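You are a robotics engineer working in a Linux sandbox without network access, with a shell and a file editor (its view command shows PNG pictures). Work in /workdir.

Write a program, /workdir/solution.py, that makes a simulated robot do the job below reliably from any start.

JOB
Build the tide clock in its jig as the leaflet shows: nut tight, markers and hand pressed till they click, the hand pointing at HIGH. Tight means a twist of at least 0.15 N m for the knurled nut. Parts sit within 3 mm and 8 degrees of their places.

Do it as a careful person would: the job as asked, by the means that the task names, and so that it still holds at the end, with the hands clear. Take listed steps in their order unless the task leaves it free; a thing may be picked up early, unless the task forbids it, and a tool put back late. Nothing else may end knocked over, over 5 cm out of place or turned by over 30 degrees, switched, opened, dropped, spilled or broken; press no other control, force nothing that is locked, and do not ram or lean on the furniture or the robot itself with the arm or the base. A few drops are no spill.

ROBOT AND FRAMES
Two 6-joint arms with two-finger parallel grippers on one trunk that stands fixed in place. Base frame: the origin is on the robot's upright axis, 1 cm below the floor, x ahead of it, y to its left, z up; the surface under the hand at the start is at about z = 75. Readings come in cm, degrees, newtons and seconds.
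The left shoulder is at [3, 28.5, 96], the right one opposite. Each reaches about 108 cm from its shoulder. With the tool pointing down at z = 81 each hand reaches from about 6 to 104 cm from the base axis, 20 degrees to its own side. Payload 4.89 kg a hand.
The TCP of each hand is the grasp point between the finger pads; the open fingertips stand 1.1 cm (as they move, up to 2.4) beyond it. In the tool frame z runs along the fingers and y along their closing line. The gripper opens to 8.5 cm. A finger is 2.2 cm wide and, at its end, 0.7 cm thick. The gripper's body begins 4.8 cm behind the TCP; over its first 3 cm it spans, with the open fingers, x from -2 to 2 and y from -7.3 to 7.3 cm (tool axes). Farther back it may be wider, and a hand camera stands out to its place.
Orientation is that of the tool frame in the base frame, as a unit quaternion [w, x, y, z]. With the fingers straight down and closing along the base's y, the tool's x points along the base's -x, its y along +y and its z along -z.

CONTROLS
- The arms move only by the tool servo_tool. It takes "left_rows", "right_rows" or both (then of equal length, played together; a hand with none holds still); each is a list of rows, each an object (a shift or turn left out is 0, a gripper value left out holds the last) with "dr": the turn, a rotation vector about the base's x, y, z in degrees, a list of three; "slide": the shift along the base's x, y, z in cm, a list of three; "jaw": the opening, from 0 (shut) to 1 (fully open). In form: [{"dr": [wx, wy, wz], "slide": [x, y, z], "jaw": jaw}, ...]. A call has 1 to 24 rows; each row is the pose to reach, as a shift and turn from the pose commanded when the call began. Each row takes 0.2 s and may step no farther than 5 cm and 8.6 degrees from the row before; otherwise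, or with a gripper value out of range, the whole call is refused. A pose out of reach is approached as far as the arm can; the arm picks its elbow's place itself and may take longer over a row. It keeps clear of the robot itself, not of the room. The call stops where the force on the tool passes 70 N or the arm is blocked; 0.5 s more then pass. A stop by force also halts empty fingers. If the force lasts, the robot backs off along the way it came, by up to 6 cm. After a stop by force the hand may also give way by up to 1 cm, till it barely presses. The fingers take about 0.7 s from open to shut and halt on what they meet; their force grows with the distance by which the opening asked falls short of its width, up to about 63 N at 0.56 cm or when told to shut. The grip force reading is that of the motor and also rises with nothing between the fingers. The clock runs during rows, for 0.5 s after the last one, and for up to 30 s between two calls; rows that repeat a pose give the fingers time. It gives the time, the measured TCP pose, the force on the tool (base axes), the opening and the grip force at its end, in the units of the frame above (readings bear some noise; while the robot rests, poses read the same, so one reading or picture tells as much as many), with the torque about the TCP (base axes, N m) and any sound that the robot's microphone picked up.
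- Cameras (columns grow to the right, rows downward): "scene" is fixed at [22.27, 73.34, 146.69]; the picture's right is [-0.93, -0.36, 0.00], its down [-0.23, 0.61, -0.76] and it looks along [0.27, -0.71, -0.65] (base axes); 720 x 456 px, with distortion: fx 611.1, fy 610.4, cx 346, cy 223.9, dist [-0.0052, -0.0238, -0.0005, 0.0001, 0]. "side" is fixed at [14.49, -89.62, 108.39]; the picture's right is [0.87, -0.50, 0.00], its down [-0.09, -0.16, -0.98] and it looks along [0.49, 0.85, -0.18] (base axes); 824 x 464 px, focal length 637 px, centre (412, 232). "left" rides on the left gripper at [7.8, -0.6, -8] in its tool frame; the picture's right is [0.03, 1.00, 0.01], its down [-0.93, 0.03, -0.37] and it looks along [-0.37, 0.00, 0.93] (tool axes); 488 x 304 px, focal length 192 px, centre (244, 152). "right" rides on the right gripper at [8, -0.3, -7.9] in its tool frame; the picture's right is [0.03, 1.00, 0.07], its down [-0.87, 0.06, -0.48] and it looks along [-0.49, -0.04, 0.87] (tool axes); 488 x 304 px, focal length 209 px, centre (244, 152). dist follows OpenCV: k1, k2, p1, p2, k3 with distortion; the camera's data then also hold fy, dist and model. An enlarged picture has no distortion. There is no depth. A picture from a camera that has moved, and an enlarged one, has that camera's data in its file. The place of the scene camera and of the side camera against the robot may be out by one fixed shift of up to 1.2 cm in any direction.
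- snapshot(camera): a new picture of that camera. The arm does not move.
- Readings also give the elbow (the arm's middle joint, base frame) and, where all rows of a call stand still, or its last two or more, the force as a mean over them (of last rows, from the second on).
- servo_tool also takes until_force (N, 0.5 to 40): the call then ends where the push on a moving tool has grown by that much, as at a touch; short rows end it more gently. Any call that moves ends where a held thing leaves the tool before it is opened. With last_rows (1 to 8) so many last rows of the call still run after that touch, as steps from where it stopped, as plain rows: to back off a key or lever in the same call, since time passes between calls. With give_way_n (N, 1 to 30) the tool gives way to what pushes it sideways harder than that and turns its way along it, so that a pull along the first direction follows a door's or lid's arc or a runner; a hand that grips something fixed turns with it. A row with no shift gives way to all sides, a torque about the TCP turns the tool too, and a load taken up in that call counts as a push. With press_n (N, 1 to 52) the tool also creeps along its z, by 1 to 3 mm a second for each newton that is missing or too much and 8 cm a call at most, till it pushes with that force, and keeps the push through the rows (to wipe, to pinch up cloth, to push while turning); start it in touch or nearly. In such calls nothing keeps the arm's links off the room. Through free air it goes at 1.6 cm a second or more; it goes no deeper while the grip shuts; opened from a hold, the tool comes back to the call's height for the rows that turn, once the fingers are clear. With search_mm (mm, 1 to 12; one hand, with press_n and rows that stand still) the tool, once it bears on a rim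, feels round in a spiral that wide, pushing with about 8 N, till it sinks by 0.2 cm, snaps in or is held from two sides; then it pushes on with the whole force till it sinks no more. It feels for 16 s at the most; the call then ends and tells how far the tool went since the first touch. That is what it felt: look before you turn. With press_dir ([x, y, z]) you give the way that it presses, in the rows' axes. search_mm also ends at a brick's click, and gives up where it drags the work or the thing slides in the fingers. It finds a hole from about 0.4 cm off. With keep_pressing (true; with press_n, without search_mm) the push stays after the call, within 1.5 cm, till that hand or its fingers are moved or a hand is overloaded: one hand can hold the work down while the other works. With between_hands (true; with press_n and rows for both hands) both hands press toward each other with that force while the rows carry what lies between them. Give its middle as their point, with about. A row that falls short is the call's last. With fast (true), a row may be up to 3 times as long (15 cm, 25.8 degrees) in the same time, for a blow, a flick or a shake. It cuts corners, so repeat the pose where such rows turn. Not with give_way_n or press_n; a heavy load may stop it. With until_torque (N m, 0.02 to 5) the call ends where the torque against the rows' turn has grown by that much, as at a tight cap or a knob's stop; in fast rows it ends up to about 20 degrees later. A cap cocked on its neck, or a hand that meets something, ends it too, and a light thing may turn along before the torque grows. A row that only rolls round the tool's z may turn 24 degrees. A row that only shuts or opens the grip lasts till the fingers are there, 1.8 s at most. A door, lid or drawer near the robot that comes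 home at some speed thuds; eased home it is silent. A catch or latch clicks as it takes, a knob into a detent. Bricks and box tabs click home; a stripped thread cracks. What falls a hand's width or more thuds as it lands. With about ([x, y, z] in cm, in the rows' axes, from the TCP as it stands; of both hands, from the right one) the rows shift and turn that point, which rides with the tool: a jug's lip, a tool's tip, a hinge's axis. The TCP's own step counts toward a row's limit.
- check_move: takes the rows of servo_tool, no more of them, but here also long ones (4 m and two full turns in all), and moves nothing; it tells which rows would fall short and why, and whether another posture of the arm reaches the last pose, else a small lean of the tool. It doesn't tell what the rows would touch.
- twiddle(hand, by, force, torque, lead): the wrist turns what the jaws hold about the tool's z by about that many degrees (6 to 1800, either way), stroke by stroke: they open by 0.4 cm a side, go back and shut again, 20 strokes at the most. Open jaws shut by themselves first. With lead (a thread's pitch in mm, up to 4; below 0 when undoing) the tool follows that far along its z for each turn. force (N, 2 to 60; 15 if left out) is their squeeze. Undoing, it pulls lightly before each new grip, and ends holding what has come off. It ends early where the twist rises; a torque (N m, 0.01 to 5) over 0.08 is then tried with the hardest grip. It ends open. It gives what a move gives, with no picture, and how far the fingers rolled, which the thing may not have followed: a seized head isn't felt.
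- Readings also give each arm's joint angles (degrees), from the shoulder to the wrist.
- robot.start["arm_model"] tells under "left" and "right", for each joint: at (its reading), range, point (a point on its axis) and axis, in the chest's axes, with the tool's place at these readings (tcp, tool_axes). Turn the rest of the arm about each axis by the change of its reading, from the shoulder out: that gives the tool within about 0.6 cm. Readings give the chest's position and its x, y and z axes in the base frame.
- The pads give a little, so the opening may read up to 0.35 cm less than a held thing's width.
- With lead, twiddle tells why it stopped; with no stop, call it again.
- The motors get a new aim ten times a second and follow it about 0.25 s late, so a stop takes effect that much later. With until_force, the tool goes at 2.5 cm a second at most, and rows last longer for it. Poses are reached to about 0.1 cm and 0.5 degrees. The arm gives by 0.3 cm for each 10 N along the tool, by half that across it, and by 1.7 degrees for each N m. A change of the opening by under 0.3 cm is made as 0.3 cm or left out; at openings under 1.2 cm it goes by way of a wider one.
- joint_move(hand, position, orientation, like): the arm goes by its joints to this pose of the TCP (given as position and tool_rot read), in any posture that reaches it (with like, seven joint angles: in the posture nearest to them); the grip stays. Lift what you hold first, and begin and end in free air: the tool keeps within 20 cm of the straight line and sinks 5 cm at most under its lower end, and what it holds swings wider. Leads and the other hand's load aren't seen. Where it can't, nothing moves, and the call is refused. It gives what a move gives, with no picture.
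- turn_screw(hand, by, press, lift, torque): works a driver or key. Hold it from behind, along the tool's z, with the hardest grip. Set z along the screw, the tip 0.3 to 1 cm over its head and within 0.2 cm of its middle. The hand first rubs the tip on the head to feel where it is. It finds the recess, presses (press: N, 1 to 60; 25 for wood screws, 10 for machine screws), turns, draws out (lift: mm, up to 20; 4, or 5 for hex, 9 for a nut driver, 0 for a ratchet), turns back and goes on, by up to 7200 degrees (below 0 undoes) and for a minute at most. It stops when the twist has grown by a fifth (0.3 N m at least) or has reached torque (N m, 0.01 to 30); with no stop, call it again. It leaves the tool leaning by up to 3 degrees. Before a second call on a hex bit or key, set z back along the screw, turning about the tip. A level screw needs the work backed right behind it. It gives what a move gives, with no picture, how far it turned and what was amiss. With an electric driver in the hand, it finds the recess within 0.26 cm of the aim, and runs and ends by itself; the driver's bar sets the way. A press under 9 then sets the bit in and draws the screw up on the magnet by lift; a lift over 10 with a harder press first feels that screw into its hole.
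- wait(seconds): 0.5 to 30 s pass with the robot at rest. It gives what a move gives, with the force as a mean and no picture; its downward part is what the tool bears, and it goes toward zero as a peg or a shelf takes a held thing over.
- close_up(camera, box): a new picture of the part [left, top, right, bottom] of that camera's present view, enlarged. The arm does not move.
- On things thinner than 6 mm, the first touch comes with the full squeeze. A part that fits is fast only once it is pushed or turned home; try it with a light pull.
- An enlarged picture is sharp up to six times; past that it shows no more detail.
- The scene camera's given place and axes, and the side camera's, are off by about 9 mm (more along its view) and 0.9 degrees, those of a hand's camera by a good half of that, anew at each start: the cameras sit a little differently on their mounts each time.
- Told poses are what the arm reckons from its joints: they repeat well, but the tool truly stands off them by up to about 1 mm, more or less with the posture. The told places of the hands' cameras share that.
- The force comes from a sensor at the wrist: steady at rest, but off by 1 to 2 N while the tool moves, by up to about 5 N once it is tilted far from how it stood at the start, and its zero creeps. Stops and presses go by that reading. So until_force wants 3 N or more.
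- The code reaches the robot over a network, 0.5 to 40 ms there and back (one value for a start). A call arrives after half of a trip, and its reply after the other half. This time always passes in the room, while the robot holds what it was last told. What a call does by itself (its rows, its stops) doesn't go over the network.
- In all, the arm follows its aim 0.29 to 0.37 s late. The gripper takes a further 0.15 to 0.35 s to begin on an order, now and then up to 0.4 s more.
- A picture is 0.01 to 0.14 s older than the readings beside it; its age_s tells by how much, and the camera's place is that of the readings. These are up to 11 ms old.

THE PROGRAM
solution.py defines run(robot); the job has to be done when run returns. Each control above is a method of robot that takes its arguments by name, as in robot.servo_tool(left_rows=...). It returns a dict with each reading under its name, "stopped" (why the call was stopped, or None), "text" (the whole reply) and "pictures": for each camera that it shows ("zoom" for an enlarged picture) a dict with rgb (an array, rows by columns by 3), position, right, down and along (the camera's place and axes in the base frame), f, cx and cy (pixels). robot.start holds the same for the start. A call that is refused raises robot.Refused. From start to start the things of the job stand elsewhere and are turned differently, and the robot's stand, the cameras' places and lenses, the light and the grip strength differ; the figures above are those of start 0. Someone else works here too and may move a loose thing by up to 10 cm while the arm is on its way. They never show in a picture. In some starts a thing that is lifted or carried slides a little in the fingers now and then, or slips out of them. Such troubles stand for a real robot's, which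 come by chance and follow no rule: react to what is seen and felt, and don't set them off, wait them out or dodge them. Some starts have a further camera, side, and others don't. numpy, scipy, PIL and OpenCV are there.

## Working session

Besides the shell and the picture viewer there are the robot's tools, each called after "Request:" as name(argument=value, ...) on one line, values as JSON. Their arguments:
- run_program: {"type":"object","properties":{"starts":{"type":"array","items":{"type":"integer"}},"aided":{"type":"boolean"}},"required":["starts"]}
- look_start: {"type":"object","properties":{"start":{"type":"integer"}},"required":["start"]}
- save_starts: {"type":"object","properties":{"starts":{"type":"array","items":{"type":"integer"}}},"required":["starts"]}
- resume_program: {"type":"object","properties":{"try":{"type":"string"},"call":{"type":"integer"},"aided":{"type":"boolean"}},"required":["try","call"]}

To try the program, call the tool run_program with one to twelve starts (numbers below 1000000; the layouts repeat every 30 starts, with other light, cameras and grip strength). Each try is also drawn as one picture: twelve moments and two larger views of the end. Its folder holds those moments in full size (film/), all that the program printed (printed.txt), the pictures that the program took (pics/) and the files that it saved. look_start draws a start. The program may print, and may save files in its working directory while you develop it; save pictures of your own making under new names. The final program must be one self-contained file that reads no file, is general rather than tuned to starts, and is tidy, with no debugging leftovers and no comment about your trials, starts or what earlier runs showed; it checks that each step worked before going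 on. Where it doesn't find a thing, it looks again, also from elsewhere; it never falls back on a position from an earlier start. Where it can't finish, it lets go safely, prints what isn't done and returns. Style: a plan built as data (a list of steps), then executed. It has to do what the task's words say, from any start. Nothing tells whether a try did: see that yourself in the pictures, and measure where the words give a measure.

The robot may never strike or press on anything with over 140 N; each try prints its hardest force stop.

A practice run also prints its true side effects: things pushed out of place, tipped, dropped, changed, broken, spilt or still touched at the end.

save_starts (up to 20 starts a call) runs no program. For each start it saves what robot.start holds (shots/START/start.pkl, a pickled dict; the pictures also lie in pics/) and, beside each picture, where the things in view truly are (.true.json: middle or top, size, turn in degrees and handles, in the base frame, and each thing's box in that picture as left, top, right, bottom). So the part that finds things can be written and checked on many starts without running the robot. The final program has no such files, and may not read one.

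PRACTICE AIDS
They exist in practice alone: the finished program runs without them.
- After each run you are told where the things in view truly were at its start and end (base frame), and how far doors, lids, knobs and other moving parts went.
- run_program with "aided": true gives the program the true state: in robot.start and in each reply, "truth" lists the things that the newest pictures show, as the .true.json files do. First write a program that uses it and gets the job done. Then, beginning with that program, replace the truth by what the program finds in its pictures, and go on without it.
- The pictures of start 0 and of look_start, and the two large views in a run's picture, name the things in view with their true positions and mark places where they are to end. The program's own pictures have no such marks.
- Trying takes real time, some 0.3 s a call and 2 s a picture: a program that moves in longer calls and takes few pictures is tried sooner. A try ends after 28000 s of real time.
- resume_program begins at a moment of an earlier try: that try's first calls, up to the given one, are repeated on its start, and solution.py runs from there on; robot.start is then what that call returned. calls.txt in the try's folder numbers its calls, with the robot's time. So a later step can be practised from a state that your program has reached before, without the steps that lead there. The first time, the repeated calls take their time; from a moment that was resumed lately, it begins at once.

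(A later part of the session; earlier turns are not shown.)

```bash
cd /workdir && cat src/35_parts.py src/40_arm.py
```

```text
# ---------------------------------------------------------------- finding the small parts


class Spot:
    """Something small on the bench; it has a name once it has been looked at closely."""

    def __init__(self, p, shade, strength):
        self.p, self.tint, self.strength = p, shade, strength
        self.name = self.seat = None


class Part:
    """A part of the kit; while it is held, `grip` is its pose in the tool's frame."""

    def __init__(self, kind, pose, colour=None):
        self.kind, self.pose, self.colour = kind, pose, colour
        self.grip, self.fitted = None, False

    @property
    def name(self):
        return " ".join(filter(None, (self.colour, self.kind)))

    @property
    def middle(self):
        return self.pose.world(MIDDLES[self.kind])


def marker_outline(view, pose):
    head, stem = silhouette(view, pose, [HEAD, STEM], 3.0)
    if pose.local(view.camera.p)[2] < 0:
        stem = path_edge(view, pose, hull_of(view, pose, STEM), 3.0)
    return [head, stem]


def head_outline(view, pose):
    return silhouette(view, pose, [HEAD], 3.0)


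def nut_outline(view, pose):
    top = NUT_THICK * (pose.local(view.camera.p)[2] > 0)
    return silhouette(view, pose, [NUT], 3.0) + [path_edge(view, pose, ring(HOLE, top), 3.0)]


def washer_outline(view, pose):
    return silhouette(view, pose, [WASHER], 3.0) + [path_edge(view, pose, ring(HOLE, WASHER_THICK), 5.0)]


def hand_outline(view, pose):
    return silhouette(view, pose, BODIES["hand"], 3.0)


def movement_outline(view, pose):
    return silhouette(view, pose, [CASE, HANGER, THREAD])[:2] + silhouette(view, pose, [THREAD, SPINDLE])


OUTLINES = {"marker": marker_outline, "nut": nut_outline, "washer": washer_outline, "hand": hand_outline,
            "movement": movement_outline}


def disc_mean(image, radius):
    disc = cv2.getStructuringElement(cv2.MORPH_ELLIPSE, (2 * radius + 1, 2 * radius + 1))
    return cv2.filter2D(image, -1, disc / disc.sum())


def spots_in(view, middle, half):
    """The patches of a small part's size that differ from their surroundings, on the level of a point."""
    cell = 0.1
    steps = np.arange(-half - 2.0, half + 2.0, cell)
    image, valid = view.flat(Pose(middle), steps, steps)
    core, fine = (np.dstack([tint(mean) - view.white, 0.3 * np.log(mean.mean(-1) + 4)]).astype(np.float32)
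                  for mean in (disc_mean(image, 7), disc_mean(image, 2)))
    around = ring(15, 0, 12)[:, :2].round().astype(int)
    gaps = [norm(core - np.roll(fine, shift, (0, 1)), axis=-1) for shift in around]
    rough = cv2.GaussianBlur(np.sort(gaps, 0)[1:5].mean(0), (0, 0), 2.5)
    inner = ndimage.minimum_filter(valid, 21) & (np.abs(steps) < half) & (np.abs(steps) < half)[:, None]
    nearby = np.argwhere(np.ones((13, 13))) - 6
    spots = []
    for peak in np.argwhere((rough == ndimage.maximum_filter(rough, 15)) & (rough > 0.1) & inner):
        centres = (peak + nearby)[:, None, ::-1]
        outside = view.sample(centres + around, fine)
        inside = np.array([view.sample(centres + ring(radius, 0, 8)[:, :2], fine) for radius in (4.2, 7.2)])
        gaps = np.sort(norm(inside[:, :, :, None] - outside[:, None], axis=-1), -1)[..., 1:5].mean(-1)
        strength = np.sort(gaps, -1)[..., :3].mean(-1)
        which, best = np.unravel_index(strength.argmax(), strength.shape)
        if strength.max() > 0.14:
            weights = np.maximum(strength[which] - 0.85 * strength.max(), 0)
            place = steps[0] + cell * (peak + np.average(nearby, 0, weights))
            spots.append(Spot(middle + [*place, 0], np.median(inside[which, best, :, :2], 0), strength.max()))
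    return [spot for spot in spots
            if not any(norm(other.p - spot.p) < 1.3 and other.strength > spot.strength for other in spots)]


def unlikeness(shade, name):
    """How far a tint is from that of a part; strong colours vary more, and mostly in depth."""
    usual = np.array(TINTS[name])
    off = shade - usual
    deeper = off @ unit(usual)
    return norm(off - (0.6 if deeper > 0 else 0.2) * deeper * unit(usual)) / (0.17 + 0.2 * norm(usual))


def marker_colour(shade):
    return min((name for name in TINTS if "marker" in name), key=lambda name: unlikeness(shade, name)).split()[0]


def tint_at(view, points):
    return tint(view.sample(view.project(points)).mean(0)) - view.white


def meeting_point(views, points):
    """Where the lines from the cameras through these points come closest."""
    rays = [unit(point - view.camera.p) for view, point in zip(views, points)]
    across = [1.001 * np.eye(3) - np.outer(ray, ray) for ray in rays]
    return np.linalg.solve(sum(across), sum(a @ point for a, point in zip(across, points)))


def postures(kind, view, middle):
    """The ways in which a part may be lying."""
    if kind == "hand":
        ways = ring(1.0, 0.0, 180)
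        shades = [tint_at(view, middle - 0.4 * Z + np.linspace(2.2, 4.6, 12)[:, None] * way) for way in ways]
        yaw = heading(ways[np.argmax([shade @ [1.0, 0.3] for shade in shades])])
        return [turn(Z * yaw) @ turn(X * roll) for roll in range(0, 360, 45)]
    tilts = {"marker": (0, 65, 90, 120, 180), "nut": (0, 90), "washer": (0,)}[kind]
    return [turn(Z * yaw) @ turn(Y * tilt) for tilt in tilts for yaw in range(0, 360, 30 if tilt % 180 else 360)]


def make_out(views, near, shade, scale):
    """The small part of about this tint near a point, from close views, or None."""
    spots = []
    for view in views:
        alike = [spot for spot in spots_in(view, near, 1.8) if norm(spot.tint - shade) < 0.25 + 0.45 * norm(shade)]
        if not alike:
            return None
        spots.append(min(alike, key=lambda spot: norm(spot.p - near) - 3 * spot.strength))
    middle, shade = meeting_point(views, [spot.p for spot in spots]), np.mean([spot.tint for spot in spots], 0)
    coarse = [view.reduced(max(1, round(view.pixels_per_cm(middle) / 20))) for view in views]
    spread, fits = (0.3, 0.3, 0.3, 15, 15, 15, 0), []
    for kind in {name.split()[-1] for name in TINTS if unlikeness(shade, name) < 2.0}:
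        for R in postures(kind, views[0], middle):
            guess = Pose(middle - scale * R @ MIDDLES[kind], R, scale)
            pose, share = fit(coarse, guess, OUTLINES[kind], spread, (5, 3, 2), "hues")
            fits.append((evidence(coarse, pose, OUTLINES[kind], "hues") * share ** 0.5, kind, pose))
    if not fits:
        return None
    _, kind, pose = max(fits, key=lambda found: found[0])
    pose, share = fit(views, pose, OUTLINES[kind], spread, (5, 3, 2), "hues")
    note("made out", kind, pose, share, shade)
    return Part(kind, pose, marker_colour(shade) if kind == "marker" else None) if share > 0.5 else None


# ---------------------------------------------------------------- arms

UPPER_ARM, FOREARM, WRIST_SIDE, WRIST_LINK, HAND_LENGTH = 42.5, 39.2, 13.4, 10.0, 24.2
FULL_OPENING = 8.5


def fingertip(opening):
    """How far the fingertips stand beyond the TCP at this opening."""
    return np.sqrt(5.7 ** 2 - (opening / 2 - 0.55) ** 2) - 3.27


def pad_rim(opening):
    """The rim of a finger pad, with its rounded corners, midway between the fingers."""
    arc, tip = np.radians(np.linspace(0, 90, 16)), fingertip(opening)
    half = np.vstack([np.c_[np.linspace(0, 0.75, 16), np.full(16, tip)],
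                      np.c_[0.75 + 0.35 * np.sin(arc), tip - 0.35 + 0.35 * np.cos(arc)],
                      np.c_[np.full(50, 1.1), np.linspace(tip - 0.35, tip - 3.0, 50)]])
    return np.insert(np.vstack([half, half * [-1, 1]]), 1, 0.0, axis=1)


def pinch(point, R, dip, width):
    """The pose at which the pads reach `dip` below a point and are centred on it at its level."""
    rim, ahead = pad_rim(width) @ R.T, np.cross(R[:, 1], Z)
    level = rim[:, 2].min() + dip
    chord = rim[rim[:, 2] <= level + 1e-3] @ ahead
    return Pose(point - level * Z - ahead * (chord.min() + chord.max()) / 2, R)


class Arm:
    def __init__(self, rig, side):
        self.rig, self.side = rig, side
        self.sign = 1.0 if side == "left" else -1.0
        self.shoulder = np.array([6.0, 42.0 * self.sign, 96.0])
        self.mount, self.white, self.calibrated = np.zeros(6), np.zeros(2), False
        self.aim = self.pose
        self.held = None
        view = View(rig.robot.snapshot(camera=side)["pictures"][side])
        self.bracket, self.focal, self.frame = self.pose.holding(view.told), view.f, view.size

    @property
    def pose(self):
        w, x, y, z = self.rig.state[self.side + "_tool_rot"]
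        return Pose(self.rig.state[self.side + "_position"], Rotation.from_quat([x, y, z, w]).as_matrix())

    @property
    def force(self):
        return np.array(self.rig.state[self.side + "_force"], float)

    @property
    def torque(self):
        return np.array(self.rig.state[self.side + "_ft_torque"], float)

    @property
    def opening(self):
        return float(self.rig.state[self.side + "_width"])

    @property
    def camera(self):
        """The hand camera in the tool's frame."""
        return self.bracket.carrying(Pose(self.mount[:3], turn(self.mount[3:])))

    def wrist(self, p, axis):
        """The wrist's middle, the normal of the arm's plane and the way the wrist link points."""
        middle = p - HAND_LENGTH * axis
        out = middle - self.shoulder
        lean = np.arcsin(min(1.0, WRIST_SIDE / max(norm(out[:2]), 1e-6)))
        pan = np.arctan2(out[1], out[0]) + self.sign * lean
        normal = np.array([-np.sin(pan), np.cos(pan), 0.0])
        return middle, normal, unit(np.cross(axis, normal))

    def roll(self, pose):
        link = self.wrist(pose.p, pose.axis)[2]
        return np.degrees(np.arctan2(link @ pose.R[:, 1], -link @ pose.R[:, 0]))

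    def rolled(self, p, axis, roll):
        link = self.wrist(p, axis)[2]
        return Pose(p, np.array([-link, np.cross(link, axis), axis]).T @ turn(Z * roll))

    def reaches(self, pose):
        middle, normal, link = self.wrist(pose.p, pose.axis)
        out = middle - WRIST_LINK * link - self.shoulder
        ahead = out @ np.cross(normal, Z)
        return (ahead > 4.0 and 14.0 < np.hypot(ahead, out[2]) < UPPER_ARM + FOREARM - 1.0
                and norm((middle - self.shoulder)[:2]) > WRIST_SIDE + 4.0
                and abs(self.roll(pose)) < 170.0 and abs(normal @ pose.axis) < 0.94)

    def spheres(self, pose, opening):
        """Middles and radii of balls that fill the hand, its camera and the wrist."""
        balls = hand_balls(round(opening, 1))
        middle, normal, link = self.wrist(pose.p, pose.axis)
        knuckle = middle - WRIST_LINK * link
        forearm = knuckle + self.sign * WRIST_SIDE * normal
        camera = pose.carrying(self.bracket).world(box((-1.2, 1.2), (-0.3, 0.3), (-1.5, -3.5)))
        wrist = [middle + pose.axis, middle - 2 * pose.axis, knuckle, knuckle - 2 * link, forearm]
        return (np.vstack([pose.world(balls[:, :3]), camera, wrist]),
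                np.r_[balls[:, 3], np.full(len(camera), 2.3), np.full(len(wrist), 6.0)])

    def path(self, start, goal, stride=4.0, sweep=8.0):
        """Rows from one pose to another that keep the last joint within its range."""
        tilt = turn_between(np.eye(3), swing(start.axis, goal.axis))
        first, last = self.roll(start), self.roll(goal)
        count = max(1, int(np.ceil(norm(goal.p - start.p) / stride)))
        while True:
            poses = [self.rolled(start.p + t * (goal.p - start.p), turn(t * tilt) @ start.axis,
                                 first + t * (last - first)) for t in np.arange(1, count + 1) / count]
            widest = max(norm(turn_between(a.R, b.R)) for a, b in zip([start] + poses, poses))
            if widest <= sweep:
                return poses
            if count > 150:
                raise Setback("no smooth path for the %s arm" % self.side)
            count = int(np.ceil(count * min(widest / sweep, 12.0)))

    def through(self, goals, stride=4.0, sweep=8.0):
        return [pose for a, b in zip((self.aim,) + goals, goals) for pose in self.path(a, b, stride, sweep)]

    def can_follow(self, *goals):
        poses = self.through(goals)
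        rows = [row(self.aim, pose) for pose in poses[::-1][::1 + len(poses) // 24][::-1]]
        return "every row is in reach" in self.rig.robot.check_move(**{self.side + "_rows": rows})["text"]

    def go(self, *goals, stride=4.0, sweep=8.0, opening=None, **options):
        poses = self.through(goals, stride, sweep)
        return self.rig.play({self: poses + poses[-1:]}, opening, **options)

    def ease(self, goal):
        """Creeps down to a pose in free air, and again if the joints' friction leaves it off."""
        for attempt in range(3):
            self.go(*[goal.shifted(Z)] * (attempt > 0), goal, stride=0.25)
            miss = norm(self.pose.p - goal.p)
            self.aim = self.aim.towards(self.pose, 0.75)
            if miss < 0.05:
                break

    def shift(self, d, **options):
        return self.go(self.aim.shifted(d), **options)

    def set_jaws(self, opening):
        return self.rig.play({self: [self.aim]}, opening)

    def picture(self, around=None, size=0.0):
        """The whole view, or a close-up that is `size` cm high at the given point."""
        robot = self.rig.robot
        if around is None:
            picture = robot.snapshot(camera=self.side)["pictures"][self.side]
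        else:
            c = self.pose.carrying(self.camera).local(around)
            depth, whole = max(c[2], 3.0), self.frame
            half = whole / 2 * np.clip(self.focal * size / depth / whole[1], 1 / 6, 1)
            middle = np.clip(whole / 2 + self.focal * c[:2] / depth, half, whole - half)
            corners = [float(v) for v in np.r_[middle - half, middle + half]]
            picture = robot.close_up(camera=self.side, box=corners)["pictures"]["zoom"]
        view = View(picture, self.mount, self.white)
        hand = view.told.holder(self.bracket)
        for part in finger_boxes(self.opening):
            view.hide(hand.world(box(*part)), int(0.03 * view.f / 12) + 1)
        return view


def finger_boxes(opening):
    """The pads, their backs and the links of both fingers, as x, y and z ranges in the tool's frame."""
    tip, half = fingertip(opening), opening / 2
    parts = [((-1.1, 1.1), (half, half + 0.7), (tip - 3.8, tip)),
             ((-0.8, 0.8), (half + 0.7, half + 1.35), (tip - 3.8, tip - 0.55)),
             ((-1.5, 1.5), (half + 0.05, half + 3.3), (tip - 5.6, tip - 3.8)),
             ((-2.0, 2.0), (0.0, min(half + 6.3, 7.4)), (-9.0, tip - 5.6))]
    return [(xs, (side * ys[0], side * ys[1]), zs) for xs, ys, zs in parts for side in (1, -1)]


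@functools.lru_cache(maxsize=None)
def hand_balls(opening):
    """Rows of x, y, z and radius that fill the gripper, in the tool's frame."""
    balls = [[0.0, 0.0, z, 4.4] for z in np.arange(-9.0, -22.0, -3.0)]
    for ranges in finger_boxes(opening):
        radius = np.ptp(ranges, axis=1).min() / 2
        steps = [np.linspace(min(r) + radius, max(r) - radius, int(np.ptp(r) / radius - 0.5)) for r in ranges]
        balls += [[*point, radius] for point in itertools.product(*steps)]
    return np.array(balls)


class Rig:
    """The robot with its newest readings."""

    def __init__(self, robot):
        self.robot, self.state, self.clicks = robot, robot.start, 0
        self.left, self.right = Arm(self, "left"), Arm(self, "right")
        self.arms = (self.left, self.right)

    def call(self, control, **arguments):
        self.state = getattr(self.robot, control)(**arguments)
        self.clicks += any(sound in str(self.state.get("heard")) for sound in ("snap", "click"))
        return self.state

    def play(self, paths, opening=None, **options):
        """Runs the arms through their poses; ends early at a stop."""
        count = max(len(poses) for poses in paths.values())
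        for begin in range(0, count, 24):
            rows = {}
            for arm, poses in paths.items():
                part = [poses[min(k, len(poses) - 1)] for k in range(begin, min(begin + 24, count))]
                rows[arm.side + "_rows"] = [row(arm.aim, pose, opening) for pose in part]
                arm.aim = part[-1]
            reply = self.call("servo_tool", **rows, **options)
            if reply["stopped"] or "press_n" in options or "out of reach" in reply["text"]:
                for arm in paths:
                    arm.aim = arm.pose
                break
        return reply


def row(start, pose, opening=None):
    step = {"slide": (pose.p - start.p).tolist(), "dr": turn_between(start.R, pose.R).tolist()}
    if opening is not None:
        step["jaw"] = float(np.clip(opening / FULL_OPENING, 0, 1))
    return step
```

```bash
cd /workdir && cat src/45_bench.py src/50_survey.py
```

```text
# ---------------------------------------------------------------- the bench and moving about on it


class Obstacles:
    """Convex bodies as prisms in their own frames; turned bodies count as cylinders."""

    def __init__(self, bodies):
        self.p = np.array([pose.world((body.min(0) + body.max(0)) / 2) for pose, body in bodies])
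        self.R = np.array([pose.R for pose, _ in bodies])
        self.halves = np.array([pose.s * np.ptp(body, axis=0) / 2 for pose, body in bodies])[:, None]
        self.rounding = self.halves[..., 0] * np.array([[len(body) > 16] for _, body in bodies])

    def distance(self, points):
        q = np.abs((points - self.p[:, None]) @ self.R) - self.halves
        x, y, z = q[..., 0] + self.rounding, q[..., 1] + self.rounding, q[..., 2]
        side = np.hypot(np.maximum(x, 0), np.maximum(y, 0)) + np.minimum(np.maximum(x, y), 0) - self.rounding
        return (np.hypot(np.maximum(side, 0), np.maximum(z, 0)) + np.minimum(np.maximum(side, z), 0)).min(0)

    def room(self, arm, pose, opening):
        """How far the arm stays off; its bulkier pieces are given a wider berth."""
        points, radii = arm.spheres(pose, opening)
        return (self.distance(points) - radii - 0.25 * np.maximum(radii - 0.35, 0)).min()

    def top(self, point):
        """The height of the highest surface below a point."""
        heights = point[2] - np.arange(0, 12, 0.01)
        inside = self.distance(np.c_[np.tile(point[:2], (len(heights), 1)), heights]) <= 0
        return heights[inside.argmax()]


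class Bench:
    """The robot and all that it has found out about its workplace."""

    def __init__(self, robot):
        self.rig = Rig(robot)
        self.left, self.right = self.rig.arms
        self.table, self.scale = TOLD_TABLE, 1.0
        self.dial = self.pedestal = self.jig = self.rack = self.leaflet = None
        self.parts, self.spots = [], []
        self.arm = self.left

    def floors(self):
        """The level things on which a part may lie, as far as they are known."""
        things = [(Pose(Z * self.table), TOP), (self.pedestal, PEDESTAL), (self.dial, DIAL_BODY),
                  (self.jig, JIG_BOARD), (self.rack, RACK_BLOCK), (self.rack, TRAY)]
        return [(pose, body) for pose, body in things if pose]

    def furniture(self):
        room = self.jig and Pose(self.jig.p, self.jig.R)
        things = [(self.jig, JIG_FITTINGS), (room, KEEP_OUT), (self.rack, PEG), (self.leaflet, [EASEL]),
                  (Pose(np.zeros(3)), [TRUNK])]
        return self.floors() + [(pose, body) for pose, bodies in things if pose for body in bodies]

    def obstacles(self, without=None):
        """All that stands fast: the furniture, the parts that are known and those seated in the rack."""
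        bodies = [(part.pose, body) for part in self.parts for body in BODIES[part.kind]
                  if part is not without and part.grip is None]
        return Obstacles(self.furniture() + bodies + [(spot.seat.pose, BODIES[spot.seat.kind][0])
                                                      for spot in self.spots if spot.seat])

    def litter(self):
        """The loose things, which would give way to a touch."""
        return Obstacles([(Pose(np.zeros(3)), TRUNK)] + [(Pose(spot.p), LUMP) for spot in self.spots
                                                         if not spot.seat and spot.name != "nothing"])

    def route(self, arm, goal, opening):
        """The corners of the ways to a goal that are clear and within reach, the lowest first."""
        fields, start = (self.obstacles(), self.litter()), arm.aim
        load = arm.held.grip.world(np.vstack(BODIES[arm.held.kind])) if arm.held else np.zeros((1, 3))

        def room(pose):
            return min(min(field.room(arm, pose, opening), field.distance(pose.world(load)).min()) for field in fields)

        wanted = min(1.5, 0.8 * min(room(start), room(goal)) - 0.05)
        inward = unit((arm.shoulder + [35, -15 * arm.sign, 0] - (start.p + goal.p) / 2) * [1, 1, 0])
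        for pull, rise in ((0, None), (0, 0), (0, 3), (0, 7), (8, 7), (0, 14), (16, 12), (8, 22), (24, 18)):
            corners = [start, goal]
            if rise is not None:
                top = max(start.p[2], goal.p[2]) + rise
                corners[1:1] = [Pose(np.r_[pose.p[:2], top] + pull * inward, pose.R) for pose in corners]
            way = [pose for a, b in zip(corners, corners[1:]) for pose in arm.path(a, b, 1.5)]
            if all(arm.reaches(pose) and room(pose) > wanted for pose in way):
                yield corners[1:]

    def travel(self, arm, goal, opening=None):
        for corners in self.route(arm, goal, max(arm.opening, opening or 0.0)):
            if arm.can_follow(*corners):
                if arm.go(*corners, opening=opening)["stopped"] or norm(arm.pose.p - goal.p) > 0.6:
                    arm.aim = arm.pose
                    raise Setback("the %s arm was stopped on its way" % arm.side)
                arm.aim = arm.aim.towards(arm.pose, 0.5)
                return
        raise NoWay("no clear way for the %s arm" % arm.side)

    def park(self, arm):
        rest = Pose([36.0, 50.0 * arm.sign, 113.0], tool())
        if norm(arm.pose.p - rest.p) > 2.0:
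            self.travel(arm, rest)

    def face(self, arm, point, distance, side=Z, yaw=None):
        """Brings the camera to this distance from a point, as nearly from the given side as may be."""
        obstacles, stations = self.obstacles(), []
        sight = turn(-17 * Y) @ Z
        for spin, pitch in itertools.product(range(-180, 180, 20), range(-43, 48, 10)):
            R = tool(spin, pitch)
            pose = Pose(point - R @ (arm.camera.p + distance * sight), R)
            if arm.reaches(pose):
                effort = abs(arm.roll(pose) - arm.roll(arm.aim)) / 20 if yaw is None else abs(wrap(spin - yaw)) / 2
                stations.append((angle_between(-R @ sight, side) + abs(pitch) / 5 + effort, pose))
        clear = (pose for _, pose in sorted(stations, key=lambda s: s[0])
                 if obstacles.room(arm, pose, FULL_OPENING) > 1.0)
        for pose in itertools.islice(clear, 12):
            try:
                return self.travel(arm, pose, None if arm.held else FULL_OPENING)
            except NoWay:
                continue
        raise NoWay("the %s camera cannot be brought to look there" % arm.side)

    def look(self, arm, point, distance, size, side=Z, yaw=None):
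        self.face(arm, point, distance, side, yaw)
        return arm.picture(point, size)

    def touch(self, arm, point):
        """The height of the level surface at about this point, felt with the shut fingers."""
        obstacles = self.obstacles()
        for pose in fingertip_poses(arm, point):
            if obstacles.room(arm, pose.shifted(0.6 * Z), 0.0) > 0.3:
                self.travel(arm, pose.shifted(2 * Z), 0.0)
                if not arm.go(pose.shifted(-0.8 * Z), stride=0.2, until_force=4)["stopped"]:
                    raise Setback("nothing was felt where a surface was seen")
                height = arm.pose.world(pad_rim(0.0))[:, 2].min()
                arm.shift(4 * Z)
                return height
        raise NoWay("the %s arm cannot touch that place" % arm.side)


def fingertip_poses(arm, point):
    """Poses within reach that set the shut fingers on a point, the most upright and nearest first."""
    poses = [(abs(pitch), pinch(point, tool(yaw, pitch), 0.0, 0.0))
             for pitch in (0, -10, 10, -20, 20, -30, 30) for yaw in range(-180, 180, 15)]
    poses.sort(key=lambda entry: entry[0] + abs(arm.roll(entry[1]) - arm.roll(arm.aim)) / 40)
    return (pose for _, pose in poses if arm.reaches(pose.shifted(-2 * Z)) and arm.reaches(pose.shifted(4 * Z)))


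# ---------------------------------------------------------------- taking stock

OUTLOOKS = ((56, 27), (78, 30), (40, 30), (58, -5), (58, 50), (58, -35))
CALIBRATION = ((32, 0, 0), (22, 70, 30), (22, -70, 30), (15, 0, 12))  # distance, hand's yaw, slant of the view
PATCHES = ((-12, -22), (10, -26), (-14, 18), (8, 18), (0, 0))         # of the bench, from the jig


def find_dial(bench, arm):
    """Looks over the bench for the dial; returns the first sighting of its holes."""
    for x, y in OUTLOOKS:
        view = bench.look(arm, np.array([x, y, bench.table + 4.0]), 54, 44, Z - 0.2 * X, 0.0)
        for height in (4.7, 1.2):
            dial = spot_dial([view], bench.table + height)
            if dial:
                near = arm.picture(dial.p, 28)
                dial, sureness = orient_dial([near], spot_dial([near], dial.p[2]) or dial)
                sightings = sight_dial(near, dial)
                note("dial", dial, sureness, len(sightings))
                if sureness > 0.05 and sightings:
                    bench.dial = dial
                    return sightings
    raise Setback("the dial was not found")


def sight_dial(view, dial):
    """The holes that a picture shows, with their pixels."""
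    rough, _ = snap(view, dial, dial_outline, 1.6, "darkness")
    pose, share = fit([view], rough, dial_outline, (1, 1, 3, 2, 2, 3, 0), (5, 3, 2, 2), "darkness")
    uv = view.project(pose.world(DIAL_HOLES))
    shown = view.shows(uv)
    return [(view, DIAL_HOLES[shown], uv[shown])] if share > 0.5 and shown.sum() > 6 else []


def calibrate(bench, arm, sightings):
    """Finds how the camera sits on the hand, and the dial's pose and size, from views far and near."""
    for distance, yaw, slant in CALIBRATION:
        yaw += heading(bench.dial.p - arm.shoulder) / 2
        view = bench.look(arm, bench.dial.p, distance, 20, turn(Z * yaw) @ turn(-slant * Y) @ Z, yaw)
        sightings = sightings + sight_dial(view, bench.dial)
        if sightings:
            bench.dial, _ = solve_mount(sightings, bench.dial)
    if len(sightings) < 4:
        raise Setback("the %s camera lost sight of the dial" % arm.side)
    bench.dial, unrest = solve_mount(sightings, bench.dial, feel_dial(bench, arm))
    views = [sighting[0] for sighting in sightings]
    bench.dial, sureness = orient_dial(views, bench.dial)
    arm.white += np.median([tint_at(view, bench.dial.world(ring(5.8))) for view in views], 0)
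    note("calibrated", arm.side, len(sightings), arm.mount, bench.dial, unrest, sureness, arm.white)
    if unrest > 0.2:
        raise Setback("the %s camera's views of the dial do not agree" % arm.side)
    bench.dial = Pose(bench.dial.p, turn(Z * bench.dial.yaw), bench.dial.s)
    bench.scale, arm.calibrated = bench.dial.s, True


def feel_dial(bench, arm):
    point = bench.dial.p + 3.4 * unit((arm.shoulder - bench.dial.p) * [1, 1, 0])
    return np.r_[point[:2], bench.touch(arm, point)]


def spot_jig(bench, arm):
    """The rough pose of the jig, which is told from other boards by its pocket and screws."""
    top, scale = bench.table + JIG_THICK, bench.dial.s
    for step in ((0, -22), (0, 22), (-20, -10), (20, -10)):
        view = bench.look(arm, np.r_[bench.dial.p[:2] + step, top], 54, 44, Z - 0.2 * X, 0.0)
        for board in spot_slabs(view, top, [JIG_HALF * scale] * 2, True):
            jig, share = locate([view], quarter_turns(Pose(board.p, board.R, scale)), jig_outline, 2.5)
            note("jig?", jig, share)
            if share > 0.65:
                return min(quarter_turns(jig), key=lambda pose: abs(pose.yaw))
    raise Setback("the jig was not found")


def from_two_sides(bench, arm, point, distance, size, spread=0.4):
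    """Two views of a point, from either side of the arm's way to it."""
    ahead = unit((point - arm.shoulder) * [1, 1, 0])
    return [bench.look(arm, point, distance, size, Z - 0.2 * ahead + side * np.cross(Z, ahead))
            for side in (spread, -spread)]


def find_jig(bench, arm):
    views = from_two_sides(bench, arm, bench.jig.p, 30, 30)
    jig, share = locate(views, quarter_turns(bench.jig), jig_outline, 3.0)
    note("jig", jig, share)
    if share < 0.7:
        raise Setback("the jig could not be measured")
    bench.jig, bench.table = jig, jig.p[2] - JIG_THICK * jig.s


def behind_jig(bench):
    """Where an easel would stand if it were set close behind the jig."""
    foot = bench.jig.world([JIG_HALF + 1.5, 0, -JIG_THICK])
    return Pose(foot, bench.jig.R @ turn(-LEAFLET_LEAN * Y))


def find_leaflet(bench, arm):
    guess = behind_jig(bench).shifted(bench.jig.R @ (2.5 * X))
    views = [bench.look(arm, guess.world([13, 0, 0]), 45, 40, bench.jig.R @ [-0.8, side, 0.8]) for side in (0.3, -0.3)]
    fits = []
    for yaw in (0, -4, 4):
        rough, _ = snap(views[0], Pose(guess.p, turn(Z * yaw) @ guess.R), leaflet_outline, 7.0, "darkness")
        fits.append(fit(views, rough, leaflet_outline, (3, 3, 0.2, 1, 1, 6, 0.02), (12, 6, 3, 2), "darkness"))
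    pose, share = max(fits, key=lambda found: found[1])
    note("leaflet", bench.jig.holding(pose), share)
    if share < 0.4:
        raise Setback("the leaflet was not found")
    bench.leaflet = pose


def read_leaflet(bench, arm):
    """The marker steps in their order, each a list of (hour, colour)."""
    view = bench.look(arm, bench.leaflet.world(PLAN_MIDDLE), 36, 10, bench.jig.R @ [-0.8, 0.1, 0.9])
    sheet, _ = snap(view, bench.leaflet, plan_outline, 1.2, "darkness")
    sheet, share = fit([view], sheet, plan_outline, (0.5, 0.5, 0.5, 1, 1, 1, 0), (4, 2), "darkness")
    paper = tint_at(view, sheet.world(PLAN_MIDDLE + box((-2, 0, 2), (-4.4, 4.4), (0,))))
    shades = [tint_at(view, sheet.world(PLAN_MIDDLE + dot + ring(0.08, 0, 8))) - paper
              for dot in HOURS * PLAN_RING / DIAL_RING]
    colours = [marker_colour(shade) for shade in shades]
    view = arm.picture(bench.leaflet.world(np.mean(ICONS, (0, 1))), 22)
    icons = [{marker_colour(tint_at(view, bench.leaflet.world(icon + ring(0.2, 0, 8))) - paper) for icon in panel}
             for panel in ICONS]
    note("leaflet reads", share, colours, icons, np.array(shades).ravel())
    step_of = {colour: next((k for k, panel in enumerate(icons) if colour in panel), None) for colour in colours}
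    if share < 0.6 or None in step_of.values() or sorted(map(colours.count, step_of)) != [1, 1, 2, 4, 4]:
        raise Setback("the leaflet could not be read")
    return [[(hour, colour) for hour, colour in enumerate(colours) if step_of[colour] == k] for k in range(len(icons))]


def take_stock(bench):
    """Finds the dial, the jig and the leaflet, and returns the leaflet's marker steps."""
    arm = bench.left
    for each in bench.rig.arms:
        each.shift(Z * max(0.0, 112.0 - each.pose.p[2]))
    bench.park(bench.right)
    sightings = find_dial(bench, arm)
    bench.pedestal = bench.dial
    bench.jig = spot_jig(bench, arm)
    bench.leaflet = behind_jig(bench)
    calibrate(bench, arm, sightings)
    bench.pedestal = bench.dial
    find_jig(bench, arm)
    find_leaflet(bench, arm)
    return read_leaflet(bench, arm)


def use(bench, arm):
    """Lets one arm work alone; it measures the dial in the jig for itself."""
    if bench.arm is not arm:
        bench.park(bench.left if arm is bench.right else bench.right)
        if arm.calibrated:
            measure_dial(bench, arm)
        else:
            calibrate(bench, arm, sight_dial(bench.look(arm, bench.dial.p, 48, 24, Z - 0.2 * X), bench.dial))
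        bench.arm = arm


def measure_dial(bench, arm):
    views = from_two_sides(bench, arm, bench.dial.p, 22, 21)
    rough, _ = snap(views[0], bench.dial, face_outline, 1.6)
    pose, share = fit(views, rough, face_outline, (1, 1, 0.5, 3, 3, 4, 0), (8, 4, 2, 2))
    note("dial measured", arm.side, pose, share)
    if share < 0.5:
        raise Setback("the dial is not where it was")
    bench.dial = pose if pose.tilt > 0.7 else Pose(pose.p, turn(Z * pose.yaw), pose.s)


def patches(bench, arm, near):
    """Views of the bench from above, patch by patch outward from a point, and then from aslant."""
    points = [np.r_[(bench.jig.p + bench.jig.R @ [x, y, 0])[:2], bench.table + 1.0] for x, y in PATCHES]
    points.sort(key=lambda point: norm(point - near))
    for slant in ([-0.1, 0, 1], [-0.4, -0.45, 1], [-0.3, 0.45, 1]):
        for point in points:
            try:
                yield point, bench.look(arm, point, 36, 32, bench.jig.R @ slant, bench.jig.yaw)
            except NoWay:
                continue


def find_movement(bench, arm):
    bench.parts = [part for part in bench.parts if part.kind != "movement"]
    for _, view in patches(bench, arm, bench.jig.world([-15, 15, 0])):
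        for slab in spot_slabs(view, bench.table + 1.2, [CASE_HALF * bench.scale + 0.1] * 2, False):
            foot = slab.p + Z * (JIG_THICK * bench.scale * (np.abs(bench.jig.local(slab.p)).max() < JIG_HALF) - 1.2)
            views = from_two_sides(bench, arm, foot + 1.5 * Z, 22, 13)
            pose, share = locate(views, quarter_turns(Pose(foot, slab.R, bench.scale)), movement_outline, 1.2, "hues")
            note("movement", pose, share)
            if share > 0.6:
                bench.parts.append(Part("movement", pose))
                return bench.parts[-1]
    raise Setback("the movement was not found")


def find_rack(bench, arm):
    scale, top = bench.scale, bench.table + RACK_THICK * bench.scale
    middle = (RACK_DEEP + TRAY_END) / 2
    for x, y in ((-2, -24), (-12, -24), (-12, 0)):
        view = bench.look(arm, bench.jig.world([x, y, 0]), 38, 36, Z - 0.1 * X, bench.jig.yaw)
        view.hide(bench.jig.world(np.vstack([JIG_BOARD, *JIG_FITTINGS])))
        for board in spot_slabs(view, top - 0.4, scale * np.array([RACK_DEEP - middle, RACK_WIDE]), True):
            guesses = [Pose(pose.world([-middle, 0, 0.4]), pose.R, scale) for pose in quarter_turns(board)]
            rack, share = locate(from_two_sides(bench, arm, board.p, 28, 28), guesses, rack_outline, 2.5)
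            note("rack", rack, share, rack.p[2] - top)
            if share > 0.75:
                bench.rack = rack
                return
    raise Setback("the rack was not found")


def note_spots(bench, view, middle):
    """Brings the list of small things up to date for all that a view shows."""
    known = [(bench.leaflet, SHEET)] + [(part.pose, body) for part in bench.parts for body in BODIES[part.kind]
                                        if body is not CASE and body is not HANGER]
    seats = [Part("marker", Pose(bench.rack.world(hole), None, bench.scale)) for hole in RACK_HOLES]
    seats.append(Part("washer", Pose(bench.rack.world(WASHER_POST), None, bench.scale)))
    ground, fresh = Obstacles(bench.floors()), []
    for spot in spots_in(view, middle, 30):
        uv = view.project(spot.p)
        x, y, _ = bench.jig.holding(Pose(spot.p)).p
        if any(depth_in(view, *thing, uv) > 0 for thing in known) or not (-32 < x < 34 and -44 < y < 42):
            continue
        seat = min(seats, key=lambda seat: norm(view.on_plane(uv, seat.middle) - seat.middle))
        if norm(view.on_plane(uv, seat.middle) - seat.middle) < 0.7:
            if not stands_there(view, seat):
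                continue
            spot.p, spot.seat = seat.middle, seat
            seat.colour = marker_colour(spot.tint) if seat.kind == "marker" else None
            spot.name = seat.name
        else:
            spot.p = view.on_plane(uv, Z * (ground.top(spot.p + 8 * Z) + 0.8))
        fresh.append(spot)
    bench.spots = fresh + [old for old in bench.spots if not view.shows(view.project(old.p + ring(2.0, 0, 8))).all()
                           and all(norm((old.p - new.p)[:2]) > 1.3 for new in fresh)]


def stands_there(view, part):
    """Whether a picture shows the upright part at its pose."""
    outline = head_outline if part.kind == "marker" else OUTLINES[part.kind]
    pose, share = fit([view], part.pose, outline, (0.1, 0.1, 0, 0, 0, 0, 0), (3, 2), "hues", 6.0)
    return share > 0.6 and norm(pose.p - part.pose.p) < 0.35


def seek(bench, arm, name, near=None):
    """Finds a loose part by name, looking over more and more of the bench."""
    near = bench.rack.p if near is None else near
    for patch in itertools.chain([None], patches(bench, arm, near)):
        if patch:
            note_spots(bench, patch[1], patch[0])
        likely = [spot for spot in bench.spots
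                  if spot.name == name or (spot.name is None and unlikeness(spot.tint, name) < 1.3)]
        for spot in sorted(likely, key=lambda s: (s.name is None, unlikeness(s.tint, name) - 2 * s.strength))[:4]:
            part = spot.seat or examine(bench, arm, spot)
            spot.name = part.name if part else "nothing"
            if spot.name == name:
                bench.spots = [other for other in bench.spots if norm(other.p - spot.p) > 1.5]
                return part
    raise Setback("no %s was found" % name)


def examine(bench, arm, spot):
    try:
        size = 12 if unlikeness(spot.tint, "hand") < 1.3 else 7
        return make_out(from_two_sides(bench, arm, spot.p, 19, size, 0.35), spot.p, spot.tint, bench.scale)
    except NoWay:
        return None


def look_over_parts(bench):
    use(bench, bench.right)
    find_rack(bench, bench.right)
    for point, view in itertools.islice(patches(bench, bench.right, bench.rack.p), 2):
        note_spots(bench, view, point)
```

```bash
cd /workdir; cat dev/build.sh dev/trace.py dev/core.py dev/util.py dev/e9.py dev/m.py dev/truths.py
```

```text
#!/bin/bash
# build.sh [dev files...]: all of src, then the dev files
cd /workdir; cat src/*.py > solution.py
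for f in "$@"; do cat dev/$f.py >> solution.py; done
python -m py_compile solution.py && wc -l solution.py

# ---- dev tracing
import pickle as _pk
np.set_printoptions(precision=2,suppress=True,linewidth=200)
_call=Rig.call
VERB=[True]
def _tcall(self,control,**kw):
    r=_call(self,control,**kw)
    extra={k:v for k,v in r.items() if not k.startswith(('left_','right_','chest','left j','right j')) and k not in('text','pictures','truth','time_s') and v is not None}
    if extra.get('stopped'): extra={k:v for k,v in extra.items() if not k.startswith('stopped ')};extra['stopped']=extra['stopped'].replace('the force on the tool changed by as much as was asked','FORCE').split('; the commanded')[0]
    o={k:v for k,v in kw.items() if not k.endswith('_rows')}
    if extra or VERB[0]:
        s=f"  . t{r['time_s']} {control if control!='servo_tool' else ''} {o or ''}"
        for a in self.arms:
            if a.side+'_rows' in kw or kw.get('hand')==a.side: s+=f" {a.side[0].upper()}{a.pose.p} F{a.force} T{a.torque} w{a.opening} g{r[a.side+'_grasp_force']}"
        print(s,extra or '')
    return r
Rig.call=_tcall
Pose.__repr__=lambda s:f"<{s.p} yaw{s.yaw:.1f} tilt{s.tilt:.1f} s{s.s:.4f}>"
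def note(*a): print(*[f'{x:.3f}' if isinstance(x,(float,np.floating)) else x for x in a])
import glob as _g
for _f in sorted(_g.glob('/workdir/src/*.py')): exec(compile(open(_f).read(),_f,'exec'))
np.set_printoptions(precision=3,suppress=True,linewidth=170)
def top(views,F,xr,yr,res,grid=1,gain=1.3):
    xs=np.arange(xr[1],xr[0],-res);ys=np.arange(yr[1],yr[0],-res)
    M=np.zeros((len(xs),len(ys),3),np.float32)
    for v in views:
        im,ok=v.flat(F,xs,ys);M[ok]=im[ok]
    M=np.clip(M*gain,0,255).astype(np.uint8)
    if grid:
      for x in np.arange(np.ceil(xr[0]/grid)*grid,xr[1],grid):
        r=int(round((xr[1]-x)/res))
        cv2.putText(M,f'{x:g}',(0,r+4),0,.35,(255,0,255),1)
        for y in np.arange(np.ceil(yr[0]/grid)*grid,yr[1],grid):
            c=int(round((yr[1]-y)/res));M[max(r-1,0):r+1,max(c-1,0):c+1]=(255,0,255)
            cv2.putText(M,f'{y:g}',(c-6,10),0,.35,(255,0,255),1)
    return M
Pose.__repr__=lambda s:f"<{s.p.round(2)} yaw{s.yaw:.1f} tilt{s.tilt:.1f} s{s.s:.4f}>"
def note(*a): print(*[f'{x:.3f}' if isinstance(x,(float,np.floating)) else x for x in a])
import json,glob,numpy as np,cv2,os,sys
from PIL import Image
sys.path.insert(0,'/workdir/dev'); sys.path.insert(0,'/workdir')
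from mont import mont,load
def lp(path):
    path=path.replace('.png','').replace('.json','')
    d=json.load(open(path+'.json'))
    for k in('position','right','down','along'): d[k]=np.array(d[k])
    d['rgb']=np.array(Image.open(path+'.png').convert('RGB')); d['name']=os.path.basename(path)
    return d
def pics(run,pat='*'):
    return [lp(p) for p in sorted(glob.glob(f'/workdir/runs/{run}/pics/{pat}.png'),key=lambda s:int(os.path.basename(s).split('_')[0]))]
def stitch(ps):
    f=ps[0]['f']
    x0=min(-p['cx']*f/p['f'] for p in ps);y0=min(-p['cy']*f/p['f'] for p in ps)
    x1=max((p['rgb'].shape[1]-p['cx'])*f/p['f'] for p in ps);y1=max((p['rgb'].shape[0]-p['cy'])*f/p['f'] for p in ps)
    M=np.zeros((int(y1-y0)+1,int(x1-x0)+1,3),np.uint8)
    for p in ps:
        s=f/p['f']
        A=np.array([[s,0,-p['cx']*s-x0],[0,s,-p['cy']*s-y0]])
        cv2.warpAffine(p['rgb'],A,M.shape[1::-1],dst=M,borderMode=cv2.BORDER_TRANSPARENT)
    return M
def save(a,name): Image.fromarray(np.ascontiguousarray(a)).save('/workdir/v/'+name)
def draw(v,items,up=1,crop=None,gain=1.):
    "items: list of (pose, edges)"
    im=np.clip(v.rgb*gain,0,255).astype(np.uint8)
    im=cv2.resize(im,None,fx=up,fy=up,interpolation=cv2.INTER_CUBIC)
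    for pose,edges in items:
        for loc,n in edges:
            if len(loc)==0: continue
            for u in (v.project(pose.world(loc))+.5)*up-.5:
                i,j=int(round(u[1])),int(round(u[0]))
                if 0<=i<im.shape[0] and 0<=j<im.shape[1]: im[i,j]=(255,0,255)
    if crop is not None:
        c=(v.project(np.array(crop[0]))*up).astype(int);h=int(crop[1]*v.pixels_per_cm(np.array(crop[0]))*up/2)
        im=cv2.getRectSubPix(im,(2*h,2*h),(float(c[0]),float(c[1])))
    return np.ascontiguousarray(im[::-1,::-1])
def run(robot):
    VERB[0]=False
    b=Bench(robot);L,R=b.left,b.right
    R.shift(Z*10);L.shift(Z*10);b.park(R)
    b.dial,whole,quarters=find_dial(b);note(b.dial)
    J=spot_boards(whole,76,[JIG_HALF*b.dial.s]*2)[0];b.jig=J=Pose(J.p,turn(Z*((J.yaw+45)%90-45)),b.dial.s);note(J)
    b.pedestal=b.dial;b.leaflet=Pose(J.world([13,-2,0]),J.R@turn(Y*-60))
    calibrate(b,L,sight_dial(L.picture(b.dial.p,22),b.dial))
    for side in ([-.5,.35,1],[-.5,-.35,1]): b.look(L,J.p,32,28,J.R@side)
    for side in ([-.8,.3,.8],[-.8,-.3,.8]): b.look(L,J.world([24,-2,11]),45,36,J.R@side)
    b.park(L);D=b.dial
    calibrate(b,R,sight_dial(b.look(R,D.p,48,22),D))
    c=J.world([0,-24,0])
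    for side in ([-.3,.35,1],[-.3,-.35,1]): b.look(R,c,32,28,J.R@side)
    _pk.dump(dict(L=L.mount,R=R.mount,D=vars(D),D2=vars(b.dial),J=vars(J)),open('state.pkl','wb'))
import sys;sys.path.insert(0,'/workdir/dev')
from util import *
a=sys.argv[1].split('.');run=glob.glob(f'/workdir/runs/{int(a[0]):03d}_'+(f'start{a[1]}' if len(a)>1 else '*'))[0]
fs=[f for f in sorted(glob.glob(f'{run}/pics/*.png'),key=lambda s:int(os.path.basename(s).split('_')[0])) if '/000_' not in f]
ims=[]
for a in sys.argv[3:]:
    for n in range(int(a.split(':')[0]),int(a.split(':')[-1])+1):
        if n>=len(fs): break
        im=np.array(Image.open(fs[n]).convert('RGB'))
        if im.shape[1]==488: im=im[::-1,::-1].copy()
        cv2.putText(im,str(n%len(fs)),(3,18),0,.6,(255,255,0),2); ims.append(im)
print(len(fs))
c=int(sys.argv[2]); w=min(488,1600//c)
mont(ims,c,'/workdir/v/m.png',size=(w,w*304//488))
import json,glob
def truth(s):
    T={}
    for f in glob.glob(f'/workdir/shots/{s}/pics/*.true.json'):
        for t in json.load(open(f))['things']:
            T[(t['name'],tuple(t['centre']))]=t
    return list(T.values())
if __name__=='__main__':
  for s in range(40):
    T=truth(s)
    o=[]
    for t in sorted(T,key=lambda t:t['name']):
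        if t['name']!='sea glass marker': o.append(f"{t['name'].split()[-1]} {t['centre']} y{t['yaw']:.0f} t{t['tilt']} {t['size']}")
    m=[t for t in T if t['name']=='sea glass marker']
    print(s,'; '.join(o))
    print('     ',len(m),{tuple(t['size']) for t in m},{t['centre'][2] for t in m if not t['tilt']},[(t['centre'],t['tilt']) for t in m if t['tilt']])
```

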